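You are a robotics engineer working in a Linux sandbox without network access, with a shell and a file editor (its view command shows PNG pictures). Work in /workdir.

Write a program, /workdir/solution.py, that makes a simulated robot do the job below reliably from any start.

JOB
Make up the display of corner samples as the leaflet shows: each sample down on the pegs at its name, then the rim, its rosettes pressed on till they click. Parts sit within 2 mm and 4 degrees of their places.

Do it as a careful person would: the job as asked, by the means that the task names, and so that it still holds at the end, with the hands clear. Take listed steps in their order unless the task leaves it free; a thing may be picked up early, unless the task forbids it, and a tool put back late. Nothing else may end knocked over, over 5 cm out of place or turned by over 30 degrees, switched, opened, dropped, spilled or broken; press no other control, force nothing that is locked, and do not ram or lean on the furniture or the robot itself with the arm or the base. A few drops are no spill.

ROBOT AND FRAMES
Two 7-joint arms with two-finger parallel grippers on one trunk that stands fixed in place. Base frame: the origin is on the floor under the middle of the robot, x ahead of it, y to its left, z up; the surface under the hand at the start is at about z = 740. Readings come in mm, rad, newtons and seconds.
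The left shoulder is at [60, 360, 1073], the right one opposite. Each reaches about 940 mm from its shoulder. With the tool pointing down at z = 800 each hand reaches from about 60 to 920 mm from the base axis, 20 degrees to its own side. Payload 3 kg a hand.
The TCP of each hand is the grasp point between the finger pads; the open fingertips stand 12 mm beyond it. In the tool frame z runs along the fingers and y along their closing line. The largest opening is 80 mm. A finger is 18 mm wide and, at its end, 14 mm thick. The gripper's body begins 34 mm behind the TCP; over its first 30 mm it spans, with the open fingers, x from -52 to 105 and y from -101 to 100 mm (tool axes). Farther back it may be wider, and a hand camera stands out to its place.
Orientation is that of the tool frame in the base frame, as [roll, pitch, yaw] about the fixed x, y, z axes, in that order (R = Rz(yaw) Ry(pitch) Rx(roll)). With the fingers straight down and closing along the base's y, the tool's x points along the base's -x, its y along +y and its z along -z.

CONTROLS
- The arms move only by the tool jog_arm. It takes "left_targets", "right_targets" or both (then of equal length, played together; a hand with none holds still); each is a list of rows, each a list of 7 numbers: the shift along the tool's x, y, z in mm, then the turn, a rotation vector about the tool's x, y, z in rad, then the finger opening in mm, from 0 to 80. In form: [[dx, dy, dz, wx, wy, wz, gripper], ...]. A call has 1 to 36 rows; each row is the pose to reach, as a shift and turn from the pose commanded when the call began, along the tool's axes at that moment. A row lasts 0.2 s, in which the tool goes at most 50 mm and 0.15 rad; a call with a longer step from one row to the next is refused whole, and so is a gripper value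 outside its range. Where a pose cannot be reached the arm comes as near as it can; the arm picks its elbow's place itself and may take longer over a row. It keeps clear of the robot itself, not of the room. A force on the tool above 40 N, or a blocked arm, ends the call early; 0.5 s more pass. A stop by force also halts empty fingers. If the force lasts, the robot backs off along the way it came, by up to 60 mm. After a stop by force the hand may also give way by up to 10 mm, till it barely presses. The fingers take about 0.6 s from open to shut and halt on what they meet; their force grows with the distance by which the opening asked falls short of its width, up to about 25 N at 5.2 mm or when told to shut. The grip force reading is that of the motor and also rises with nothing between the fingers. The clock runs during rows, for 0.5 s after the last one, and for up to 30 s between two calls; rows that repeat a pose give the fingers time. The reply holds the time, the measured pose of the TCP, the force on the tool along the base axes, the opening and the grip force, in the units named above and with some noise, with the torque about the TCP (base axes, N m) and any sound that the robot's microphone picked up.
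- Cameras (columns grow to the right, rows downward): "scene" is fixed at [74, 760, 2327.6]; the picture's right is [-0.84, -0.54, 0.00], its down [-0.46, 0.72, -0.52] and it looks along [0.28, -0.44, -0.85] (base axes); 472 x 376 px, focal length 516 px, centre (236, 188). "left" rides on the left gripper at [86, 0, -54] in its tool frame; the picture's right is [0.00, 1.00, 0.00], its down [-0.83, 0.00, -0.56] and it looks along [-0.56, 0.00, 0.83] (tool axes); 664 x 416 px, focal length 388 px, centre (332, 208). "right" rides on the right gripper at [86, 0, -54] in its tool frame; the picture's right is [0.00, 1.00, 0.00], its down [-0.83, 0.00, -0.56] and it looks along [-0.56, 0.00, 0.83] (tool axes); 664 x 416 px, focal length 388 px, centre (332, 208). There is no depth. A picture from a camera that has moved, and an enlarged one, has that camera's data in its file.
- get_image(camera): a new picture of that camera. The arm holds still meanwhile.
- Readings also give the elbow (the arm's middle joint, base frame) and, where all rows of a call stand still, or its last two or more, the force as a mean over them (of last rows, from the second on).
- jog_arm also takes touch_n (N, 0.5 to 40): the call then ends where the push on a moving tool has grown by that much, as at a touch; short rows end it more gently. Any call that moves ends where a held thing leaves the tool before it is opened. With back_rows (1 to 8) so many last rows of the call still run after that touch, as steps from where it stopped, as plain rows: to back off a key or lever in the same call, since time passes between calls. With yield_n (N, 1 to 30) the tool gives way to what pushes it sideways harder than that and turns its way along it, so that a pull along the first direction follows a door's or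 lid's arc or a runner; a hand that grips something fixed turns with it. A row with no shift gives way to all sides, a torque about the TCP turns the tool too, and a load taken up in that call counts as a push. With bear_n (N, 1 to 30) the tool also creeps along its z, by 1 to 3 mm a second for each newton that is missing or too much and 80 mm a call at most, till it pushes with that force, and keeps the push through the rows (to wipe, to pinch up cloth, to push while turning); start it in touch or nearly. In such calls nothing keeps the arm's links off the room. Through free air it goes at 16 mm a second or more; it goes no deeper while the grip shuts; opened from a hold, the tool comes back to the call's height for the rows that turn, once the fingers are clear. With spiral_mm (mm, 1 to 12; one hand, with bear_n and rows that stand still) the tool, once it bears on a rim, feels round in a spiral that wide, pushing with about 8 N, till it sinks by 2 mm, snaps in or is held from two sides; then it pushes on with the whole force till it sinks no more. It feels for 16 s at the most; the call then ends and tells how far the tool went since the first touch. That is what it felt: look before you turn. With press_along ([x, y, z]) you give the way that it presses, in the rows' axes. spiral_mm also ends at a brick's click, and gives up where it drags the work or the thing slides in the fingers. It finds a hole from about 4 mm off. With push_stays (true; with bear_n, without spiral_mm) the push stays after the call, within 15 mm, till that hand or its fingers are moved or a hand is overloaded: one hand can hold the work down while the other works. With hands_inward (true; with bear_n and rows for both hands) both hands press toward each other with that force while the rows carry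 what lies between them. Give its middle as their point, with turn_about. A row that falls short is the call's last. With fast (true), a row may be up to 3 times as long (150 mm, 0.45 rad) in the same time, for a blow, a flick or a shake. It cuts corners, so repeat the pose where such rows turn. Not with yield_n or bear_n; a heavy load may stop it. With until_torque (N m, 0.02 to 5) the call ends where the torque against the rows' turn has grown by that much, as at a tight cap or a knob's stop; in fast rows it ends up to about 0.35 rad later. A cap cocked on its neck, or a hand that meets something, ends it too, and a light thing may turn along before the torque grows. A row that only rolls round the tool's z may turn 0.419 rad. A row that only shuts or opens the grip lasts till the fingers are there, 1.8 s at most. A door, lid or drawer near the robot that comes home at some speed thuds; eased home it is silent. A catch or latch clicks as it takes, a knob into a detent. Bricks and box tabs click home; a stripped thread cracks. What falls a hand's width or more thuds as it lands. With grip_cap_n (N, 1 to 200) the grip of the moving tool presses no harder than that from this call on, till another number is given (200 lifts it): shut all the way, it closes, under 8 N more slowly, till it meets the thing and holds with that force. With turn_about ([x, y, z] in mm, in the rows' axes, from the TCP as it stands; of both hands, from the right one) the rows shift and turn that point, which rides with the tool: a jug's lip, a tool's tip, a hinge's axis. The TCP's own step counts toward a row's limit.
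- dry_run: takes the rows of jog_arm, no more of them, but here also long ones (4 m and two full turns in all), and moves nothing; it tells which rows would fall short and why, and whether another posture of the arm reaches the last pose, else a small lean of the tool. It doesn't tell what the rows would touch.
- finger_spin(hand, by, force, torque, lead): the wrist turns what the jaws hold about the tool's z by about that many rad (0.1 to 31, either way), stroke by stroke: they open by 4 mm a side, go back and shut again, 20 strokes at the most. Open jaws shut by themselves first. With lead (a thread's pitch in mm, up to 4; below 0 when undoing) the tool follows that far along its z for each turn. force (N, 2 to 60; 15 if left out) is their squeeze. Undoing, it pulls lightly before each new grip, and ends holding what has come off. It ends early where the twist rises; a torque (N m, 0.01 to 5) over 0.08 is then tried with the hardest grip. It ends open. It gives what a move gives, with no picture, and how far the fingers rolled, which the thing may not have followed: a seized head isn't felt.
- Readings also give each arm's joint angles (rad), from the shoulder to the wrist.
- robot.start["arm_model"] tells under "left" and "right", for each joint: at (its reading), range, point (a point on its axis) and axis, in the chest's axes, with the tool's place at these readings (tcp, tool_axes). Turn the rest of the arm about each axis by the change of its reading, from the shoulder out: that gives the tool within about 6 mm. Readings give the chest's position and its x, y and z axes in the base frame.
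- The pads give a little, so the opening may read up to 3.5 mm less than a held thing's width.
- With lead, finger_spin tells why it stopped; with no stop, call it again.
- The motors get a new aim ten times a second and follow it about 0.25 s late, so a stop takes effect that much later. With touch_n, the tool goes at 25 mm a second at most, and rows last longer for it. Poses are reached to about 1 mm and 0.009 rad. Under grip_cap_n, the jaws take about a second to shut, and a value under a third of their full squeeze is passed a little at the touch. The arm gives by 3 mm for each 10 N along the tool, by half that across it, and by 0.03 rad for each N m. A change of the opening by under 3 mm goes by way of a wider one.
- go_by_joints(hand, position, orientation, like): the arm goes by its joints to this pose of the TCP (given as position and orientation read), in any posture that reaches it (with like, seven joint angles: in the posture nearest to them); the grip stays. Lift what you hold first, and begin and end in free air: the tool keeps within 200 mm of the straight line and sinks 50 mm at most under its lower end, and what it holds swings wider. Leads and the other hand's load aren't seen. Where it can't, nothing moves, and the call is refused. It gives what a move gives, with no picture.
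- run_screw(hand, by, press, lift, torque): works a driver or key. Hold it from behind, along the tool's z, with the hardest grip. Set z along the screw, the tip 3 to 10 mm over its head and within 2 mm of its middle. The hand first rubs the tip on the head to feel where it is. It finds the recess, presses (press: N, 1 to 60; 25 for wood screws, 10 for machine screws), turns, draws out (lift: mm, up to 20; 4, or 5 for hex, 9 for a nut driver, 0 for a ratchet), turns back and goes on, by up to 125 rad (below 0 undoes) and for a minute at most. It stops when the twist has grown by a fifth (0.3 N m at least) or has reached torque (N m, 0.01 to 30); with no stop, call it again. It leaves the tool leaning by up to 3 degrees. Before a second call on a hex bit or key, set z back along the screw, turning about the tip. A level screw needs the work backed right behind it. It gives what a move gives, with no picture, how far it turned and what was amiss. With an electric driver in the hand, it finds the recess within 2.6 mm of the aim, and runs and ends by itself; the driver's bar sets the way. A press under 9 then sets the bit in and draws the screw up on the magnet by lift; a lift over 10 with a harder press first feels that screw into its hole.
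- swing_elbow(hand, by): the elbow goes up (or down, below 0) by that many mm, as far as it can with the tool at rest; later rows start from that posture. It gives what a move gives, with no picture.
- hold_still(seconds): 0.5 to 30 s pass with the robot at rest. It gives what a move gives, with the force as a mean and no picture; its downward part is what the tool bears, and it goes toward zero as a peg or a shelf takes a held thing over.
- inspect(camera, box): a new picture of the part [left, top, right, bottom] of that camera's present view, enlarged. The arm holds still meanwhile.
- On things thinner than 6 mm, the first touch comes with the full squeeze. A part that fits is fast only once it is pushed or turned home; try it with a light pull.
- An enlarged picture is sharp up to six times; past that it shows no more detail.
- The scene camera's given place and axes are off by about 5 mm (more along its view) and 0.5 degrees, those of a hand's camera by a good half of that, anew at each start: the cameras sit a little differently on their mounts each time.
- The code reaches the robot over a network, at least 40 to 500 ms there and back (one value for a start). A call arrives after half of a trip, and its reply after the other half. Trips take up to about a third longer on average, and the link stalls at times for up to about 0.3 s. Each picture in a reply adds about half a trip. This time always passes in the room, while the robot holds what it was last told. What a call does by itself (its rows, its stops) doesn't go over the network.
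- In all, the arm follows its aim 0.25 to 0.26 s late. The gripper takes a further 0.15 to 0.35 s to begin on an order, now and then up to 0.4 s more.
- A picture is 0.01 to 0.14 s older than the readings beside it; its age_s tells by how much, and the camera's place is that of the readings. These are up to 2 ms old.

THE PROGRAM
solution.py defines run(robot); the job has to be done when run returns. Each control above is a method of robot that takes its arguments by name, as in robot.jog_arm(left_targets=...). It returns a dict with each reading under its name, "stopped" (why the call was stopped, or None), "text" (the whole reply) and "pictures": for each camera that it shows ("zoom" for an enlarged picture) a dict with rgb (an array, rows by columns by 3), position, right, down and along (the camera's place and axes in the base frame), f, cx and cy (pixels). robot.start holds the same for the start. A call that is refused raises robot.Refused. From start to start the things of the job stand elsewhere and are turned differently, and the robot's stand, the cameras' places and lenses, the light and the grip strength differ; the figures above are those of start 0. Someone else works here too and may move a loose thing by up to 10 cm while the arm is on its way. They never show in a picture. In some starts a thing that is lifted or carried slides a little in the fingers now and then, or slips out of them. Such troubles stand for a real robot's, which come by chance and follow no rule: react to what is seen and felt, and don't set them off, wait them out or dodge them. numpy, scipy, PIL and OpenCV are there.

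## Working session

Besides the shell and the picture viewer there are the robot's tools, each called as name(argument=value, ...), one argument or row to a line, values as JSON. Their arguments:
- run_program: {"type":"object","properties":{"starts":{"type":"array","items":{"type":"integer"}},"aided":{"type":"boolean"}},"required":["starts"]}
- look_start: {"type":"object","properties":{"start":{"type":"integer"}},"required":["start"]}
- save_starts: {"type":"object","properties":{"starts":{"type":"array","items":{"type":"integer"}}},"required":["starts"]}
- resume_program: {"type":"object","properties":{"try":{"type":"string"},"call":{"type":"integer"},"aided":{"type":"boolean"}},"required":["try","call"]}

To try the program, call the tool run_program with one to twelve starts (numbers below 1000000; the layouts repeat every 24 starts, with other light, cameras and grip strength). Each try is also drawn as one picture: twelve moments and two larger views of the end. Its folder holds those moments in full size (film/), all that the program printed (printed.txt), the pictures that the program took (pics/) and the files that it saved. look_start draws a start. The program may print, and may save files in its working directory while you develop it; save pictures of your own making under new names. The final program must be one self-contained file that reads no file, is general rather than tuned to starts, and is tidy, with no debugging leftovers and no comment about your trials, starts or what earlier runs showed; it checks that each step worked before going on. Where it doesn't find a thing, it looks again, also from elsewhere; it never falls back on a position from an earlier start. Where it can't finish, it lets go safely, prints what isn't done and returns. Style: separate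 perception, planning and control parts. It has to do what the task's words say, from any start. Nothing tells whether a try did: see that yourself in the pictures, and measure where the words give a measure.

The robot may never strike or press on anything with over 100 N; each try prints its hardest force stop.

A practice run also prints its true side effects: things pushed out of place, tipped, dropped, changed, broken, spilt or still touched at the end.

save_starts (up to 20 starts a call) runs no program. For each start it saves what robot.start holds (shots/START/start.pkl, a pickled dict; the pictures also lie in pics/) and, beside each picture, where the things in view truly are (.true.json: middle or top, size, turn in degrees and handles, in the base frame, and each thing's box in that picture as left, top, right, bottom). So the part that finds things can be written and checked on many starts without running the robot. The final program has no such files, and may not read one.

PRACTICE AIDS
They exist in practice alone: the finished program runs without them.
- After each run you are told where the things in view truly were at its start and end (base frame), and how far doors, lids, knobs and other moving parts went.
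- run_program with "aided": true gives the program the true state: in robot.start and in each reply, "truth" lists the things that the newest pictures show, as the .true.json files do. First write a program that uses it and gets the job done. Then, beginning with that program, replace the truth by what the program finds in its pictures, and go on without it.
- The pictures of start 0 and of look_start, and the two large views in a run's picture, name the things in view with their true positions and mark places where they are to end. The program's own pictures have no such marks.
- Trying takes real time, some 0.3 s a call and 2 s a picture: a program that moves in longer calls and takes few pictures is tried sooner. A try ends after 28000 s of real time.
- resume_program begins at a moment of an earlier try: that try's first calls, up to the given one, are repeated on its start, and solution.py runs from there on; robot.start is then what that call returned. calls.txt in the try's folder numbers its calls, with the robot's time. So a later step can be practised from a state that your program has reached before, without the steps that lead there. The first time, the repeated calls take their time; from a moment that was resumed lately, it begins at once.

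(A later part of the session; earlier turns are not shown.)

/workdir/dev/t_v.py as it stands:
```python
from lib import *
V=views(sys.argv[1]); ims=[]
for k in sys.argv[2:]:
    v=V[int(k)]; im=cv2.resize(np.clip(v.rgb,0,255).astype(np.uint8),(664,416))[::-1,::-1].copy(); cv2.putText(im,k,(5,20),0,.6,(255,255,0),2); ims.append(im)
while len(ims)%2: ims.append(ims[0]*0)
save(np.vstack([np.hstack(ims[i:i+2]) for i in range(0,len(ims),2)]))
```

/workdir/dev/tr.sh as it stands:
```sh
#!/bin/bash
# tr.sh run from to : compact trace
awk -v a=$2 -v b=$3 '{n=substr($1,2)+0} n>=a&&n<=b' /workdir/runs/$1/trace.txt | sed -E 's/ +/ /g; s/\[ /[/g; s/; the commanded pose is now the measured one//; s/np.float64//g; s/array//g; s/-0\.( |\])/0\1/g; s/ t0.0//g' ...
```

resume_program(
  try="026_start1",
  call=548,
)

```text
start 1: the program ran to its end; ended at 964 s after 6 calls; force stops 0; side effects: none; picture: runs/028_start1/film.png
truly, at the start (base frame, mm): gold corner sample middle [569.0, 235.0, 761.0], turned 135.0 degrees; black corner sample middle [679.0, -346.0, 760.0], turned 135.0 degrees; red corner sample middle [706.0, 234.0, 761.0], turned 135.0 degrees; white corner sample middle [770.0, -346.0, 761.0], turned 135.0 degrees; green corner sample middle [543.0, -346.0, 760.0], turned 135.0 degrees; brown corner sample middle [660.0, 235.0, 761.0], turned 135.0 degrees; blue corner sample middle [634.0, -346.0, 761.0], turned 135.0 degrees; silver corner sample middle [524.0, 235.0, 761.0], turned 135.0 degrees; orange corner sample middle [588.0, -346.0, 760.0], turned 135.0 degrees; purple corner sample middle [751.0, 234.0, 761.0], turned 135.0 degrees; beige corner sample middle [725.0, -346.0, 760.0], turned 135.0 degrees; pink corner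 sample middle [615.0, 235.0, 761.0], turned 135.0 degrees; short rim rail middle [662.0, 330.0, 758.0], turned 0.0 degrees; long rim rail middle [680.0, -441.0, 758.0], turned 0.0 degrees; short rim rail middle [609.0, 427.0, 755.0], turned -156.0 degrees; long rim rail middle [680.0, -489.0, 758.0], turned 0.0 degrees
truly, at the end (base frame, mm): gold corner sample middle [721.0, 23.0, 764.0], turned -135.0 degrees; black corner sample middle [721.0, -22.0, 763.0], turned -135.0 degrees; red corner sample middle [721.0, -68.0, 764.0], turned -135.0 degrees; white corner sample middle [720.0, -113.0, 764.0], turned -135.0 degrees; green corner sample middle [721.0, -159.0, 763.0], turned -135.0 degrees; brown corner sample middle [721.0, -205.0, 764.0], turned -135.0 degrees; blue corner sample middle [590.0, 23.0, 764.0], turned -135.0 degrees; silver corner sample middle [590.0, -22.0, 764.0], turned -135.0 degrees; orange corner sample middle [590.0, -68.0, 763.0], turned -135.0 degrees; purple corner sample middle [590.0, -114.0, 764.0], turned -135.0 degrees; beige corner sample middle [590.0, -159.0, 763.0], turned -135.0 degrees; pink corner sample middle [590.0, -204.0, 764.0], turned -135.0 degrees; short rim rail middle [655.0, 106.0, 761.0], turned 0.0 degrees; long rim rail middle [514.0, -66.0, 761.0], turned 90.0 degrees; short rim rail middle [655.0, -237.0, 761.0], turned -180.0 degrees; long rim rail middle [796.0, -66.0, 761.0], turned 90.0 degrees
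Stopped: test.
Not done: a long rail, a rosette, a rosette, a rosette, a rosette.
```

```bash
cd /workdir; cat runs/028_start1/trace.txt | cut -c1-260; dev/tr.sh 026_start11 512 640 170
```

```text
[551] down 953.9 [-0.3  0.1 16.8] [-0.2  0.4  0.7] None None 
[552]    !! 962.0 stopped in row 4 (right hand): it sank and bears again, or is held from two sides; the commanded pose is now the measured one {'the right tool went since the first touch': [0.8, -4.8, -6.6]}
[552] spiral 962.0 [ 0.6 -4.4  0.2] [-0.1  0.7  1.1] stopped in row 4 (right hand): it sank and bears again, or is held from two sides; the commanded pose is now the measured one None  turn about the tool's z of: [2.094, -4.189] | the right tool went since the
[554] END real 24 in calls 24 cpu 1
[512] board [0. -0.3] -2.8 0.72
[512] sits long True (('[-0.3 -0.4 0 ] r[0. 0 -0.1]', 0.77), 0.77, [96, 97])
[517] refit rosette True [-0.3 0.5 0. ] r[0 0. 0.] q0.72 pics [98, 99]
[520] refit rosette True [-0.1 0 0. ] r[0. 0. 0.] q0.74 pics [100, 98, 99]
[520] MOVE rosette left [813.3 248.8 750.4] y0.0 spot [0. 0.] lean 10 open 37 off [0. 0] c0.4 spare69 -> 0 [795.9 105.2 767.9] y179.9 t 1141.1
[524] took gap 20.0 twist 170 q7 169 elbow [355. 314. 1200.]
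[527] inhand True d [0.4 0.1 0. ] r [-0.0, -0.0, 0.0] [0.89, 0.91] pic 102
[527] board [0. 0.] -0.1 0.74
[530] lowered 4.4 F [-1.2 -0.8 -0.5] xy [0.1 -0.7] al (2, 0.2)
[531] !! 1163.6 None {'heard': 'snap'}
[531] snap True [-0.8 0.2 -0.8] F [-8.1 1.1 10.7]
[535] sits rosette True (('[0 -0.5 0 ] r[0. 0. 0]', 0.81), 0.81, [103])
[540] refit rosette True [0. -0.2 0. ] r[0 0 0] q0.77 pics [104, 105]
[544] refit rosette True [-0.1 -0.1 0. ] r[0 0. 0] q0.75 pics [106, 104, 105]
[544] MOVE rosette right [886.1 -386.9 739.4] y0.0 spot [0. 0.] lean 20 open 37 off [0 0.] c2.5 spare29 -> 1 [795.6 -236.8 767.9] y119.9 t 1195.1
[548] took gap 19.7 twist 183 q7 182 elbow [379. -376. 1146.]
[553] inhand True d [0 0.1 0. ] r [0.0, -0.0, 0.0] [0.89, 0.91] pic 108
[553] board [-0.3 -0.2] -0.0 0.7
[558] !! 1224.2 stopped in row 6 (right hand): the force on the tool changed by as much as was asked; the commanded pose now lies on the row's line, as far along as the t
[558] lowered -0.2 F [0.7 0. -2. ] xy [0.1 -0.5] al (4, 0.23)
[559] snap True [0.1 0. -0.2] F [-6. -1.4 10.9]
[563] sits rosette True (('[-0.1 -0.6 0. ] r[0. 0. 0]', 0.78), 0.78, [109])
[567] refit rosette True [0.6 -0.3 11. ] r[0 0. 0.] q0.80 pics [110, 111]
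[571] refit rosette True [-0.6 0.1 -11. ] r[0 0 0] q0.77 pics [112, 110, 111]
[577] refit rosette True [0.7 0. 11. ] r[0. 0. 0.] q0.80 pics [113, 114]
[580] refit rosette True [-0.6 0. -11. ] r[0 0 0.] q0.76 pics [115, 113, 114]
[586] refit rosette True [0.6 -0.1 11. ] r[0. 0. 0] q0.82 pics [116, 117]
[589] refit rosette True [-0.7 0.1 -11. ] r[0 0 0.] q0.77 pics [118, 116, 117]
[595] refit rosette True [0.6 -0.2 11. ] r[0. 0. 0] q0.83 pics [119, 120]
[598] refit rosette True [-0.7 0.1 -11. ] r[0 0 0.] q0.77 pics [121, 119, 120]
[598] RECOVER the place of a rosette stays unclear
[604] refit rosette True [0.3 0.3 0. ] r[0. 0 0] q0.67 pics [123, 122]
[604] find_missing (([928. , -323.8, 745.4]),) [] -> [] pic 124
[608] refit rosette True [0.5 -0.3 11. ] r[0. 0. 0] q0.78 pics [124, 125]
[611] refit rosette True [-0.6 0.1 -11. ] r[0 0 0.] q0.76 pics [126, 124, 125]
[617] refit rosette True [0.6 -0.1 11. ] r[0. 0. 0] q0.83 pics [127, 128]
[620] refit rosette True [-0.6 0.2 -11. ] r[0 0 0] q0.77 pics [129, 127, 128]
[626] refit rosette True [0.6 -0.4 11. ] r[0. 0. 0] q0.84 pics [130, 131]
[629] refit rosette True [-0.7 0.3 -11. ] r[0 0 0.] q0.76 pics [132, 130, 131]
[635] refit rosette True [0.8 -0.2 11. ] r[0. 0. 0] q0.84 pics [133, 134]
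[638] refit rosette True [-0.7 0.2 -11. ] r[0 0 0.] q0.78 pics [135, 133, 134]
[638] RECOVER the place of a rosette stays unclear
```

```bash
cd /workdir/dev; python3 t_v.py 026_start11 110 111 112 122; cat ../src/30_find.py
```

```text
# ======================================================================================
# Perception: finding the loose parts
# ======================================================================================

CELL = 2.0
ALONG_X, ALONG_Y, HOLE, WOOD = range(4)
# Outlines seen from above, as strokes (what is seen, from, to, offset, weight) about the origin.
OUTLINES = {
    "sample": [stroke for d in (ALONG_X, ALONG_Y) for stroke in (
        (d, 4, 82, 0, 1), (d, 22, 82, 18, 1), (d, 2, 16, 85, 0.7))],
    **{kind: [(WOOD, 8 - n / 2, n / 2 - 8, 0, 1)] + [stroke for s in (1, -1) for stroke in (
        (ALONG_X, 8 - n / 2, n / 2 - 8, s * 11, 1), (ALONG_Y, -8, 8, s * n / 2, 0.3),
        (HOLE, s * (n / 2 - 11), s * (n / 2 - 11), 0, 0.8))] for kind, n in RAIL_LENGTH.items()},
}
UNSEEN = 0.35
LEAN_DOUBT, TUMBLE_DOUBT = 0.1, 0.17      # what a leaning fit gains from its freedom alone
LEAST_QUALITY, MOST_MISS, MOST_COST = 0.42, 5.0, -3.0     # for a sighting to count


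def soften(values, half):
    return values ** 2 / (values ** 2 + half ** 2)


def spot_map(channel, inner, outer):
    """By how much the disc round each cell exceeds nearly all of a ring round it."""
    disc = cv2.GaussianBlur(channel, (0, 0), inner / CELL)
    smooth = cv2.GaussianBlur(channel, (0, 0), 0.6)
    ring = [np.roll(smooth, np.rint(p[:2]).astype(int), (0, 1)) for p in circle(0, 0, 0, outer / CELL, 12)]
    return np.maximum(disc - np.sort(ring, axis=0)[-2], 0)


def edge_maps(values):
    """How plainly each cell lies on or beside an edge along x, and one along y."""
    slopes = [cv2.Sobel(values, -1, 1 - axis, axis, ksize=1) for axis in (0, 1)]
    maps = []
    for axis in (0, 1):
        across, along = (np.sqrt(cv2.transform(cv2.blur(slope, (1, 5) if axis == 0 else (5, 1)) ** 2,
                                               np.ones((1, 3))))
                         for slope in (slopes[axis], slopes[1 - axis]))
        strength = soften(np.maximum(across - 2 * along, 0), 0.1)
        maps.append(cv2.dilate(strength, np.ones((1, 3) if axis == 0 else (3, 1))))
    return maps


def outline_score(sums, strokes, quarter, pad):
    """The mean over the strokes, turned by so many quarter turns, for the origin at each cell."""
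    rows, columns = np.array(sums[0][0].shape) - 2 * pad
    turn = np.linalg.matrix_power([[0, -1], [1, 0]], quarter)
    score = 0
    for kind, start, end, offset, weight in strokes:
        ends = np.array([(start, offset), (end, offset)])[:, ::-1 if kind == ALONG_Y else 1] @ turn.T
        low, high = np.sort(np.rint(ends / CELL).astype(int), axis=0) + pad
        axis = (quarter + (kind == ALONG_Y)) % 2
        table = sums[axis if kind < HOLE else kind][axis]
        low[axis] -= 1
        total = [table[i:i + rows, j:j + columns] for i, j in (low, high)]
        score = score + (total[1] - total[0]) * (weight / (high[axis] - low[axis]))
    return score / sum(stroke[4] for stroke in strokes)


def peaks(score, least, apart):
    tops = (score > least) & (score >= cv2.dilate(score, np.ones((apart, apart))))
    return np.argwhere(tops)


def outline_hints(view, kinds, z):
    """Places on the level z where the view shows such outlines: (score, kind, pose)."""
    if not kinds:
        return []
    grid = grid_under(view, z, CELL)
    values, valid = top_view(view, grid, z)
    holes = cv2.dilate(soften(spot_map(-values[..., 0], 1.2, 7), 0.15), np.ones((5, 5)))
    marks = np.array([holes, np.clip(4 * warmth(values) - 1, 0, 1), valid], np.float32)
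    size, pad = int(np.hypot(*grid.shape)), int(RAIL_LENGTH["long"] / 2 / CELL) + 3
    hints = []
    for angle in np.arange(0, 90, 2 if set(kinds) & set(RAIL_LENGTH) else 5) * DEG:
        turn = pose(turn=angle * UP)[:2, :2]
        origin = np.array(grid.shape) / 2 - turn @ [size / 2, size / 2]
        warp = np.c_[turn[::-1, ::-1], origin[::-1]]
        turned, holes, wood, known = (
            cv2.warpAffine(image, warp, (size, size), flags=cv2.WARP_INVERSE_MAP | cv2.INTER_LINEAR)
            for image in (values, *marks))
        known = cv2.erode(known, np.ones((5, 5))) > 0.99
        maps = [np.where(known, m, np.float32(UNSEEN)) for m in (*edge_maps(turned), holes, wood)]
        sums = [[np.pad(m, pad, constant_values=UNSEEN).cumsum(axis) for axis in (0, 1)] for m in maps]
        for kind in kinds:
            for quarter in range(4 if kind == "sample" else 2):
                score = outline_score(sums, OUTLINES[kind], quarter, pad).astype(np.float32)
                for cell in peaks(score, 0.6, 7):
                    x, y = grid.low + (turn @ cell + origin) * CELL
                    hints.append((score[tuple(cell)], kind,
                                  flat_pose(x, y, z, angle + quarter * np.pi / 2)))
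    return hints


def rosette_hints(view, z):
    """Places on the level z where the view shows a small patch as yellow as brass."""
    grid = grid_under(view, z, CELL)
    values, valid = top_view(view, grid, z)
    yellow = np.where(valid, -values[..., 2], np.median(-values[..., 2][valid]))
    score = soften(spot_map(yellow, 5, 17), 0.12) * valid
    return [(score[tuple(cell)], "rosette", flat_pose(*grid.low + cell * CELL, z, 0))
            for cell in peaks(score, 0.35, 7)]


def covered_share(shape, where, other_shape, other_where):
    """How much of one shape lies within the other's outline, seen from above."""
    local = apply(inverse(other_where) @ where, shape.skin)[:, None, :2]
    inside = np.abs(local - other_shape.boxes[:, :2]) < other_shape.boxes[:, 3:5]
    return inside.all(2).any(1).mean()


def best_views(shape, where, views):
    """The few views that show the shape largest and most fully."""
    points = apply(where, shape.skin)
    middle = points.mean(0)
    shares = [view.sees(points).mean() for view in views]
    worth = [share * view.f * (view.eye - middle)[2] / np.sum((view.eye - middle) ** 2)
             for view, share in zip(views, shares)]
    return [views[k] for k in np.argsort(worth)[::-1][:4] if shares[k] > 0.3]


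def tumbled_fit(flat, views, hulls):
    """The best fit of a rosette that leans, lies on its side or lies upside down about that pose."""
    shape, fits = SHAPES["rosette"], []
    middle = apply(flat, shape.middle)
    ray = (middle - views[0].eye) / (middle - views[0].eye)[2]
    for tilt, count, play in ((35, 6, 0.35), (90, 8, 0.3), (180, 1, 0)):
        for way in circle(0, 0, 0, tilt * DEG, count):
            start = pose(turn=way) @ pose(-shape.middle)
            rise = flat[2, 3] - middle[2] - apply(start, shape.points)[:, 2].min()
            start = pose(middle + rise * ray) @ start
            fits.append(fit_shape(shape, start, views, [5, 5, 2, play, play, 0], hulls, start @ pose(shape.middle)))
    return max(fits, key=lambda fit: fit.quality)


def leaning_fit(name, flat, views, hulls, turn):
    """The best fit of a sample or a rail that is propped on something about that pose."""
    shape = SHAPES[name]
    lever = np.abs(shape.points - shape.middle).max(0)
    spread = [4, 4, 5, min(6 / lever[1], 0.25), min(8 / lever[0], 0.25), turn]
    starts = [flat]
    if name in RAIL_LENGTH:
        starts += [raised(flat, 4) @ pose(shape.middle, (angle, 0, 0)) @ pose(-shape.middle)
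                   for angle in (-0.45, 0.45)]
    return max((fit_shape(shape, start, views, spread, hulls, start @ pose(shape.middle)) for start in starts),
               key=lambda fit: fit.quality)


def resting_fit(name, guesses, views, hulls, slack, lies_evenly):
    """The fit of a part that lies flat as in one of the guesses or, failing that, leans.

    lies_evenly tells of a flat pose whether there is nothing about for the part to lean on.
    """
    shape = SHAPES[name]
    turn = 0 if name == "rosette" else min(slack / np.abs(shape.points - shape.middle)[:, 0].max(), 0.15)
    fits = [fit_shape(shape, guess, views, [slack, slack, 0, 0, 0, turn], hulls) for guess in guesses]
    flat = max(fits, key=lambda fit: fit.quality)
    level = [guess for guess in guesses if tilt_of(guess) < 0.01]
    if name == "rosette":
        if flat.quality > 0.65 and tilt_of(flat.pose) < 0.01:
            return flat
        leaning = max((tumbled_fit(guess, views, hulls) for guess in level), key=lambda fit: fit.quality)
        plausible = tilt_of(leaning.pose) > 15 * DEG
    else:
        if flat.quality > (LEAST_QUALITY if lies_evenly(flat.pose) else 0.8):
            return flat
        leaning = leaning_fit(name, flat.pose, views, hulls, turn / 2)
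        underside = apply(leaning.pose, shape.skin * [1, 1, 0])[:, 2]
        off_level = np.ptp(underside) > 3 or underside.min() > flat.pose[2, 3] + 4
        plausible = off_level and underside.max() > min(guess[2, 3] for guess in level) + 4.5
    leaning.quality -= (TUMBLE_DOUBT if name == "rosette" else LEAN_DOUBT) * (tilt_of(flat.pose) < 0.01)
    return leaning if plausible and leaning.quality > flat.quality else flat


def colour_miss(name, colour):
    """How unlike the part's own colour this one is; glare and shade count for little."""
    own = np.array(COLOURS[name])
    vivid = np.clip(colour[1:] @ own[1:] / (own[1:] @ own[1:] + 0.01), 0.7, 1.3)
    return np.linalg.norm([(colour[0] - own[0]) / 0.3, (vivid - 1) / 0.4,
                           *(colour[1:] - vivid * own[1:]) / 0.1])
```

View /workdir/view/m.png

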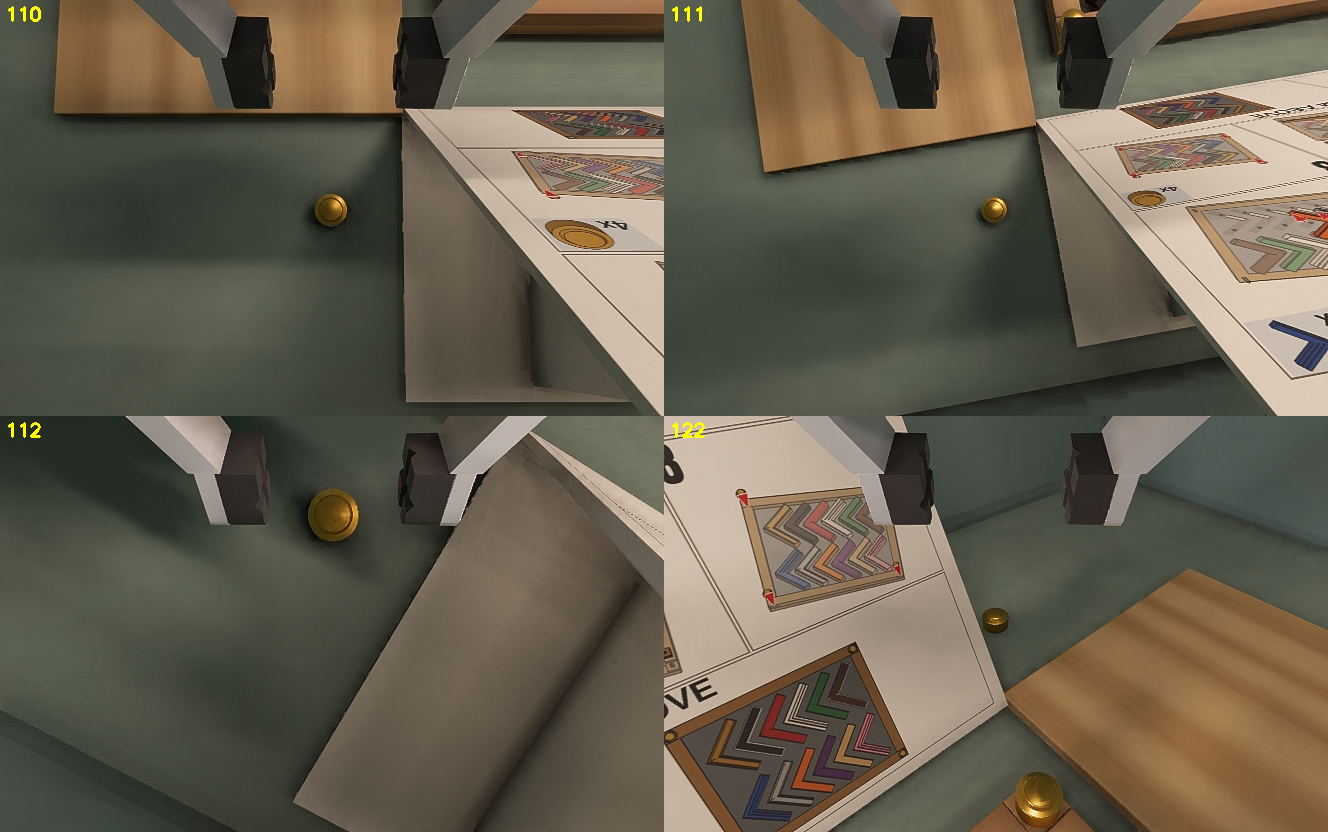

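```bash
cd /workdir; cat src/35_scene.py
```

```text
# ======================================================================================
# Perception: the scene
# ======================================================================================

@dataclass(eq=False)
class Part:
    name: str
    pose: np.ndarray = None      # None while its place is unknown
    place: int = None            # which of its places on the board it sits in

    @property
    def shape(self):
        return SHAPES[self.name]

    @property
    def middle(self):
        return apply(self.pose, self.shape.middle)

    def corners(self, margin=0.0):
        return [apply(self.pose, box_corners(b, margin)) for b in self.shape.boxes]


def title(part):
    return {"sample": f"the {part.name} sample", "rosette": "a rosette"}.get(kind_of(part.name), f"a {part.name} rail")


def strongest_step(points, values, frame, span, width):
    """The straight line, nearly across the frame's x, beyond which the values rise most.

    Gives the rise, and a frame on the line whose x points beyond it.
    """
    best = (0.0, None)
    edges = np.arange(span[0] - width, span[1] + width + 1)
    for angle in np.arange(-8, 8.1, 0.5) * DEG:
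        turned = frame @ pose(turn=angle * UP)
        x = (points - turned[:3, 3]) @ turned[:3, 0]
        count, total = (np.r_[0, np.histogram(x, edges, weights=w)[0].cumsum()] for w in (None, values))
        means = (total[width:] - total[:-width]) / (count[width:] - count[:-width] + 30 * width)
        rise = means[width:] - means[:-width]
        if rise.max() > best[0]:
            best = (rise.max(), turned @ pose((span[0] + rise.argmax(), 0, 0)))
    return best


class Scene:
    """What is known of the table and the things on it."""

    TALL = 1500.0

    def __init__(self, board):
        self.board = board
        self.table = board[2, 3] - BOARD_THICKNESS
        self.parts = [Part(name) for name in KIT]
        self.grid = Grid(board[:2, 3] - (560, 800), board[:2, 3] + (420, 800), 1.0)
        self.floor = np.full(self.grid.shape, np.inf, np.float32)   # lowest height seen, over the table
        self.ground = np.full(self.grid.shape, self.table + TRAY_HEIGHT, np.float32)
        self.fixed = np.zeros(self.grid.shape, np.float32)          # leaflet and walls
        self.fluff = np.zeros(self.grid.shape, np.float32)          # cloth that gives way
        self.leaflet = self.table_colour = None

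    def known(self, without=()):
        return [part for part in self.parts if part.pose is not None and part not in without]

    def missing(self):
        return [part for part in self.parts if part.pose is None]

    def hulls_round(self, name, where, without=()):
        """The hulls of the parts that lie near enough to hide some of this one."""
        own = apply(where, SHAPES[name].skin[::5])
        return [planes for part in self.known(without)
                if cdist(own, apply(part.pose, part.shape.skin[::5])).min() < 50
                for planes in world_hulls(part.shape, part.pose)]

    def levels_at(self, point):
        """The heights at which something may lie flat there."""
        beyond = (np.abs(apply(inverse(self.board), point)[:2]) - BOARD.boxes[0, 3:5]).max()
        on_board = [self.board[2, 3] + h for h in (0, PEG_HEIGHT, RAIL_HEIGHT, 20)] if beyond < 10 else []
        return on_board + ([self.table, self.table + TRAY_HEIGHT] if beyond > -10 else [])

    def lies_evenly(self, shape, where, without):
        """Whether the table or a tray has been seen all round that pose, and no other part lies there."""
        rim = np.vstack([surface_points([b * [1, 1, 0, 1, 1, 0] + [0, 0, 0, 5, 5, 0]], 5) for b in shape.boxes])
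        floor = self.floor[tuple(self.cells(apply(where, rim)))]
        floor = floor[np.isfinite(floor)]
        return (tilt_of(where) < 0.01 and len(floor) > len(rim) / 5
                and np.mean(abs(self.table + floor - where[2, 3]) < 2) > 0.9
                and not any(covered_share(shape, where, part.shape, part.pose) for part in self.known(without)))

    # ---- the board

    def seat(self, name, place):
        return self.board @ seats_of(name)[place]

    def follow_board(self, views, point, hulls=()):
        """Measures the board again round the point, for it lies loose. Gives how it has moved.

        A change no larger than the pictures' error counts for little.
        """
        seated = [part for part in self.parts if part.place is not None]
        shape = assembly([(BOARD, np.eye(4)), (SLAB, np.eye(4))]
                         + [(part.shape, seats_of(part.name)[part.place]) for part in seated
                            if any(view.sees(apply(part.pose, part.shape.skin)).any() for view in views)])
        frame = pose(point)
        fit = fit_shape(shape, self.board, views, [3, 3, 0, 0, 0, 0.008], hulls, frame)
        if fit.quality < 0.55:
            wider = fit_shape(shape, self.board, views, [14, 14, 0, 0, 0, 0.05], hulls, frame)
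            fit = wider if wider.quality > fit.quality + 0.08 else fit
        if fit.quality < 0.45 or fit.seen < 250:
            return np.eye(4)
        change = inverse(frame) @ fit.pose @ inverse(self.board) @ frame
        change = np.r_[change[:2, 3], 0, yaw_of(change)]
        change = frame @ flat_pose(*change * soften(np.linalg.norm(change * [1, 1, 0, 100]), 1.3)) @ inverse(frame)
        self.board = change @ self.board
        for part in seated:
            part.pose = self.seat(part.name, part.place)
        return change

    # ---- the parts

    def check(self, part, where, views):
        """The fit of the part close round that pose. None where the views show no such part there."""
        hulls = self.hulls_round(part.name, where, [part])
        turn = 0 if part.name == "rosette" else 2.5 / part.shape.points[:, 0].max()
        fit = fit_shape(part.shape, where, views, [3, 3, 0, 0, 0, turn], hulls)
        colour = skin_colour(part.shape, fit.pose, views, hulls)
        there = fit.quality > LEAST_QUALITY - 0.1 and colour is not None
        return fit if there and colour_miss(part.name, colour) < MOST_MISS else None

    def on_other_levels(self, shape, where, view, levels):
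        """The flat poses on those levels at which the view would show the shape in the same spot."""
        top = apply(where, shape.middle * [1, 1, 1.5])
        ray = (top - view.eye) / (top - view.eye)[2]
        flat = pose(top, yaw_of(where) * UP) @ pose(-shape.middle * [1, 1, 1.5])
        return [pose(ray * (z - flat[2, 3])) @ flat for z in levels]

    def refit(self, part, views, slack):
        """Measures a loose part again. Tells whether it is still there, and is what it was taken for.

        It takes two views to tell on which level it lies.
        """
        showing = best_views(part.shape, part.pose, views)
        if not showing:
            return False
        levels = sorted(self.levels_at(part.middle), key=lambda z: abs(z - part.pose[2, 3]))
        guesses = [part.pose] * int(tilt_of(part.pose) > 0.02)
        guesses += self.on_other_levels(part.shape, part.pose, showing[0], levels[:3 if showing[1:] else 1])
        alike = {other.name: other for other in self.parts
                 if other.place is None and kind_of(other.name) == kind_of(part.name)}
        misfits = self.misfits(sorted(alike), guesses, views, slack, [part])
        if not misfits:
            return False
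        name = min(misfits, key=lambda name: misfits[name][1] - 1.5 * (name == part.name))
        if name == part.name:
            part.pose = misfits[name][0]
        elif misfits[name][1] < MOST_COST:
            part.pose, alike[name].pose = alike[name].pose, misfits[name][0]
        return name == part.name

    def update(self, views):
        """Measures the loose parts in these views, forgets those that are gone, and seeks missing ones."""
        for part in self.known():
            if part.place is not None or part.pose is None:
                continue
            before, points = part.pose, apply(part.pose, part.shape.skin)
            showing = [view for view in best_views(part.shape, part.pose, views)
                       if view.sees(points).mean() > 0.7 and np.linalg.norm(view.eye - part.middle) < 450]
            if showing and not self.refit(part, showing, 4.0) and part.pose is before:
                part.pose = None
        self.search(views)
        self.read_floor(views)

    def is_taken(self, kind, where):
        """Whether a known part, the board's own pattern or the leaflet accounts for that outline."""
        shape = SHAPES["black" if kind == "sample" else kind]
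        others = [(part.shape, part.pose, 0.3) for part in self.known()
                  if where[2, 3] < part.pose[2, 3] + 12]
        if kind != "rosette":
            others += [(SHAPES[name], self.board @ seat, 0.7)
                       for name in set(KIT) - {"rosette"} for seat in seats_of(name)]
        feet = apply(inverse(self.board) @ where, shape.skin * [1, 1, 0])
        sunk = (feet[:, 2] < -5) & (np.abs(feet[:, :2]) < BOARD.boxes[0, 3:5] - 2).all(1)
        return (sunk.mean() > 0.1 or self.fixed[tuple(self.cells(feet.mean(0) + self.board[:3, 3]))] > self.table + 5
                or any(covered_share(shape, where, *other[:2]) > other[2] for other in others))

    def misfits(self, names, guesses, views, slack, without=()):
        """Fits one thing. Gives its pose and its misfit under each name that might be its own."""
        shape = SHAPES[names[0]]
        views, hulls = best_views(shape, guesses[0], views), self.hulls_round(names[0], guesses[0], without)
        colour = skin_colour(shape, guesses[0], views, hulls)
        if colour is None:
            return {}
        likeliest = min(names, key=lambda name: colour_miss(name, colour))
        first = resting_fit(likeliest, guesses, views, hulls, slack,
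                            lambda where: self.lies_evenly(shape, where, without))
        colour = skin_colour(shape, first.pose, views, hulls)
        if colour is None or first.quality < LEAST_QUALITY - 0.1:
            return {}
        doubt = LEAN_DOUBT * (tilt_of(first.pose) > 0.01)
        fits = {name: fit_shape(SHAPES[name], first.pose, views, [1, 1, 0, 0, 0, 0.01], hulls)
                for name in names if colour_miss(name, colour) < MOST_MISS}
        return {name: (fit.pose, colour_miss(name, colour) - 12 * (fit.quality - doubt))
                for name, fit in fits.items() if fit.quality - doubt > LEAST_QUALITY}

    def sightings(self, kind, hints, views, count):
        """The misfits of the things at the best hints."""
        names = sorted({part.name for part in self.missing() if kind_of(part.name) == kind})
        shape, tried, found = SHAPES[names[0]], [], []
        for _, where, view in sorted(hints, key=lambda hint: -hint[0]):
            guesses = self.on_other_levels(shape, raised(where, -1.5 * shape.middle[2]), view,
                                           self.levels_at(apply(where, shape.middle)))
            guesses = [guess for guess in guesses if not self.is_taken(kind, guess)]
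            if not guesses or any(covered_share(shape, where, shape, other) > 0.75 for other in tried):
                continue
            tried.append(where)
            found.append({name: entry for name, entry in self.misfits(names, guesses, views, 6.0).items()
                          if not self.is_taken(kind, entry[0])})
            if len(tried) == count:
                break
        return [names for names in found if names]

    def search(self, views):
        """Looks for the missing parts in these views."""
        z = self.table + 18
        kinds = [kind for kind in (*OUTLINES, "rosette")
                 if any(kind_of(part.name) == kind for part in self.missing())]
        hints = [(*hint, view) for view in views for hint in
                 outline_hints(view, [kind for kind in kinds if kind in OUTLINES], z)
                 + (rosette_hints(view, z) if "rosette" in kinds else [])]
        for group in (["sample"], ["short", "long"], ["rosette"]):
            found = []
            for kind in set(group) & set(kinds):
                own = [(score, where, view) for score, what, where, view in hints if what == kind]
                count = sum(kind_of(part.name) == kind for part in self.missing())
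                found += self.sightings(kind, own, views, count + 7)
            self.name_sightings([part for part in self.missing() if kind_of(part.name) in group], found)

    def name_sightings(self, wanted, found):
        """Gives each wanted part the sighting that suits it, no two in the same spot."""
        kept = []
        for names in sorted(found, key=lambda names: min(cost for _, cost in names.values())):
            name = min(names, key=lambda n: names[n][1])
            shape, where = SHAPES[name], names[name][0]
            if all(covered_share(shape, where, *other[:2]) < 0.3 for other in kept):
                kept.append((shape, where, names))
        costs = np.array([[names.get(part.name, (None, 0))[1] for *_, names in kept] for part in wanted])
        for i, j in zip(*linear_sum_assignment(np.minimum(costs, 0).reshape(len(wanted), len(kept)))):
            if costs[i, j] < MOST_COST:
                wanted[i].pose = kept[j][2][wanted[i].name][0]

    # ---- the table, the leaflet and the walls

    def cells(self, points):
        index = np.rint(self.grid.index(points)).astype(int)
        return np.moveaxis(np.clip(index, 0, np.array(self.grid.shape) - 1), -1, 0)

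    def table_samples(self, views):
        """Points on the table's level and what the views show there."""
        points, values = [], []
        for view in views:
            grid = grid_under(view, self.table, 1.7)
            seen, valid = top_view(view, grid, self.table)
            points.append(grid.points(self.table)[valid])
            values.append(seen[valid])
        return np.vstack(points), np.vstack(values)

    def find_surroundings(self, views):
        """The table's colour in front of the board, the leaflet behind it, and walls beside it."""
        points, values = self.table_samples(views)
        x, y, _ = apply(inverse(self.board), points).T
        self.table_colour = np.median(values[(x < -165) & (x > -260) & (abs(y) < 250)], axis=0)
        values = values - self.table_colour
        cells = self.grid.points(self.table)
        behind = (x > POST_X) & (abs(y) < 2 * POST_Y)
        paper = (values[:, 1:].sum(1) > 0.1) & (warmth(values) < 0.3) & (values[:, 0] > -0.2)
        middle = behind & (abs(y) < POST_Y)
        rise, foot = strongest_step(points[middle], paper[middle] * 1.0, self.board, (165, 380), 10)
        if rise > 0.25:
            depth, along, _ = apply(inverse(foot), points[behind & paper]).T
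            along = along[(depth > 2) & (depth < 10)]
            centre = max(range(-120, 120, 2), key=lambda c: (abs(along - c) < LEAFLET_WIDTH / 2).sum())
            self.leaflet = foot @ pose((0, centre, -BOARD_THICKNESS))
            for spread in ([12, 40, 0, 0, 0, 0.06], [3, 6, 0, 0, 0, 0.02]):
                self.leaflet = fit_shape(LEAFLET, self.leaflet, views, spread).pose
            depth, along, _ = np.moveaxis(apply(inverse(self.leaflet), cells), -1, 0)
            height = np.minimum(depth / np.tan(LEAFLET_LEAN), LEAFLET_HEIGHT * np.cos(LEAFLET_LEAN))
            self.fixed[:] = np.where((depth > 0) & (abs(along) < LEAFLET_WIDTH / 2 + 1),
                                     self.table + height, 0)
        plain = (np.abs(values[:, 1:]).max(1) < 0.15) & (x < POST_X + 100)
        for side in (1, -1):
            outer = plain & (side * y > 2 * POST_Y)
            rise, foot = strongest_step(points[outer], -warmth(values[outer]),
                                        self.board @ pose(turn=side * np.pi / 2 * UP), (450, 750), 20)
            if rise < 0.02:
                continue
            beyond = apply(inverse(foot), points)[:, 0]
            if np.median(warmth(values[(beyond > 0) & (beyond < 20)])) < -0.02:
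                self.fixed[apply(inverse(foot), cells)[..., 0] > 0] = self.TALL
        self.fixed[-1] = self.TALL

    def read_floor(self, views):
        """Notes where the views show bare table, a tray, or something blue that may stand tall.

        A spot is bare if the table shows at it, or behind the point a tray's height above it.
        """
        covers = [corners for part in self.known() for corners in part.corners(2.0)]
        for view in views:
            under = grid_under(view, self.table, 1.0)
            low, high = self.cells(under.low), self.cells(under.low + under.shape)
            window = Grid(self.grid.low + low, self.grid.low + high, 1.0)
            floor = self.floor[low[0]:low[0] + window.shape[0], low[1]:low[1] + window.shape[1]]
            for level in (0, TRAY_HEIGHT - 1):
                values, valid = top_view(view, window, self.table + level, covers)
                values -= self.table_colour
                bare = (abs(warmth(values) + 0.04) < 0.2) & (abs(values[..., 1:].sum(2)) < 0.14)
                blue = cv2.morphologyEx(np.uint8(warmth(values) < -0.3), cv2.MORPH_OPEN, np.ones((15, 15)))
                height = np.where(cv2.medianBlur(np.uint8(bare), 3), 0, np.where(blue, self.TALL, TRAY_HEIGHT))
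                np.minimum(floor, height, out=floor, where=valid, casting="unsafe")
        apart, nearest = distance_transform_edt(np.isinf(self.floor), return_indices=True)
        floor = np.where(apart < 25, self.floor[tuple(nearest)], TRAY_HEIGHT)
        heap = binary_fill_holes(cv2.morphologyEx(np.uint8(floor == self.TALL), cv2.MORPH_CLOSE, np.ones((15, 15))))
        self.fluff = heap * np.minimum(6 + 0.4 * cv2.distanceTransform(np.uint8(heap), cv2.DIST_L2, 5), 40)
        self.ground = np.float32(self.table + np.where(heap, self.fluff, floor))

    def mark_taken(self, shape, where):
        """Notes that something unknown lies under that shape."""
        for b in shape.boxes:
            for layer, base in ((self.floor, 0), (self.ground, self.table)):
                self.grid.fill(layer, apply(where, box_corners(b)), base + TRAY_HEIGHT)

    def heights(self, without=(), firm=False):
        """The height of the topmost thing at each cell of the grid; firm: of what doesn't give way."""
        heights = self.ground + (0 if firm else self.fluff)
        for part in self.known():
            if part.pose[2, 3] < self.table + 2:
                for corners in part.corners(0.5):
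                    self.grid.fill(heights, corners, self.table)
        heights = cv2.morphologyEx(heights, cv2.MORPH_OPEN, np.ones((9, 9)))     # specks are shade
        solids = [apply(self.board, box_corners(b)) for b in BOARD.boxes]
        solids += [corners for part in self.known(without) for corners in part.corners()]
        for corners in sorted(solids, key=lambda corners: corners[:, 2].max()):
            self.grid.fill(heights, corners, corners[:, 2].max())
        return np.maximum(heights, self.fixed)
```

```bash
cd /workdir; cp -r src /tmp/src_bak2; cat dev/ed.py; grep -h "^\[[0-9]*\] board" runs/0[12]*/trace.txt | awk '{print $5}' | tr -d ']' | sort | uniq -c | tr '\n' ' '; cat src/40_reach.py | sed -n 95,150p
```

```text
def sub(f,a,b):
    f='/workdir/src/'+f
    s=open(f).read(); assert s.count(a)==1,(f,s.count(a),a); open(f,'w').write(s.replace(a,b))
def between(f,a,b,new):
    f='/workdir/src/'+f
    s=open(f).read(); i=s.index(a); j=s.index(b,i) if b else len(s); open(f,'w').write(s[:i]+new+s[j:])
      1 -116.       1 -116.1       1 753.4       2 753.6       1 753.8       2 753.9       2 754.       2 754.2       3 754.4       1 754.5       1 754.6       1 754.7         """How far inside the arm's range each pose lies; a degree at the wrist counts as 2 mm."""
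        stretch, roll, twist = self.posture(tools)
        own_half = SIDE_SIGN[self.side] * tools[..., 1, 3] + 0.6 * tools[..., 0, 3] - 130
        angles = np.min([twist - TWIST_RANGE[0], TWIST_RANGE[1] - twist, MOST_ROLL - abs(roll)], axis=0)
        return np.min([UPPER_ARM + FOREARM - stretch, (stretch - LEAST_STRETCH) / 2, own_half, 2 * angles / DEG], axis=0)

    def strain(self, tools):
        """A cost that grows toward the edge of the range, and is infinite beyond it."""
        spare = self.spare(tools)
        return np.where(spare < 3, np.inf, (np.maximum(50 - spare, 0) / 25) ** 2)

    def path(self, start, goal, step, turn_step, twist=MID_TWIST):
        """Poses on the straight way to the goal, turning the way that the wrist's range allows."""
        ends = [np.r_[tool[:3, 3], self.yaw(tool, near), tool_lean(tool)]
                for tool, near in ((start, twist), (goal, MID_TWIST))]
        change = ends[1] - ends[0]
        turn = abs(change[3]) + np.linalg.norm(change[4:])
        count = int(max(np.linalg.norm(change[:3]) / step, turn / turn_step)) + 1
        return [tool_pose(v[:3], v[3], v[4:]) for v in np.linspace(*ends, count + 1)[1:]]


# The gripper's body with its camera, and the wrist, in the tool's frame.
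HAND = np.vstack([
    surface_points([box((-19, 19), (-94, 94), (-44, -34)), box((-22, 22), (-102, 102), (-70, -44)),
                    box((-53, -22), (-18, 18), (-84, -47)), box((76, 108), (-14, 14), (-85, -49))], 10),
    surface_points([box((-27, 27), (-102, 102), (-135, -70)), box((27, 76), (-8, 8), (-100, -65))], 20),
    *[circle(0, 0, z, 48, 12) for z in range(-300, -100, 24)], circle(0, 0, -105, 48, 24)])


@cache
def finger_points(gap, travel=0):
    """Points on the fingers at that gap, and on their way while it narrows by travel."""
    boxes = finger_boxes(gap - travel / 2) + [0, 0, 0, 0, travel / 4, 0]
    return np.vstack([surface_points(boxes[:2], 3.7), surface_points(boxes[2:], 6)])


class Room:
    """The scene's heights, for asking whether something fits."""

    def __init__(self, scene, without=(), firm=False):
        self.scene, self.heights, self.widened = scene, scene.heights(without, firm), {}

    def overlap(self, where, points, slack):
        """By how much these points must rise to be clear of all that is within slack of them."""
        if slack not in self.widened:
            outline = cv2.MORPH_ELLIPSE if slack < 8 else cv2.MORPH_RECT
            self.widened[slack] = cv2.dilate(self.heights,
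                                             cv2.getStructuringElement(outline, (2 * slack + 1,) * 2))
        points = apply(where, points)
        return (self.widened[slack][tuple(self.scene.cells(points))] - points[:, 2]).max()

    def hand_fits(self, tool, gap, slack):
        return (self.overlap(tool, finger_points(gap), slack) < -0.5
                and self.overlap(tool, HAND, slack + 1) < -1)
```

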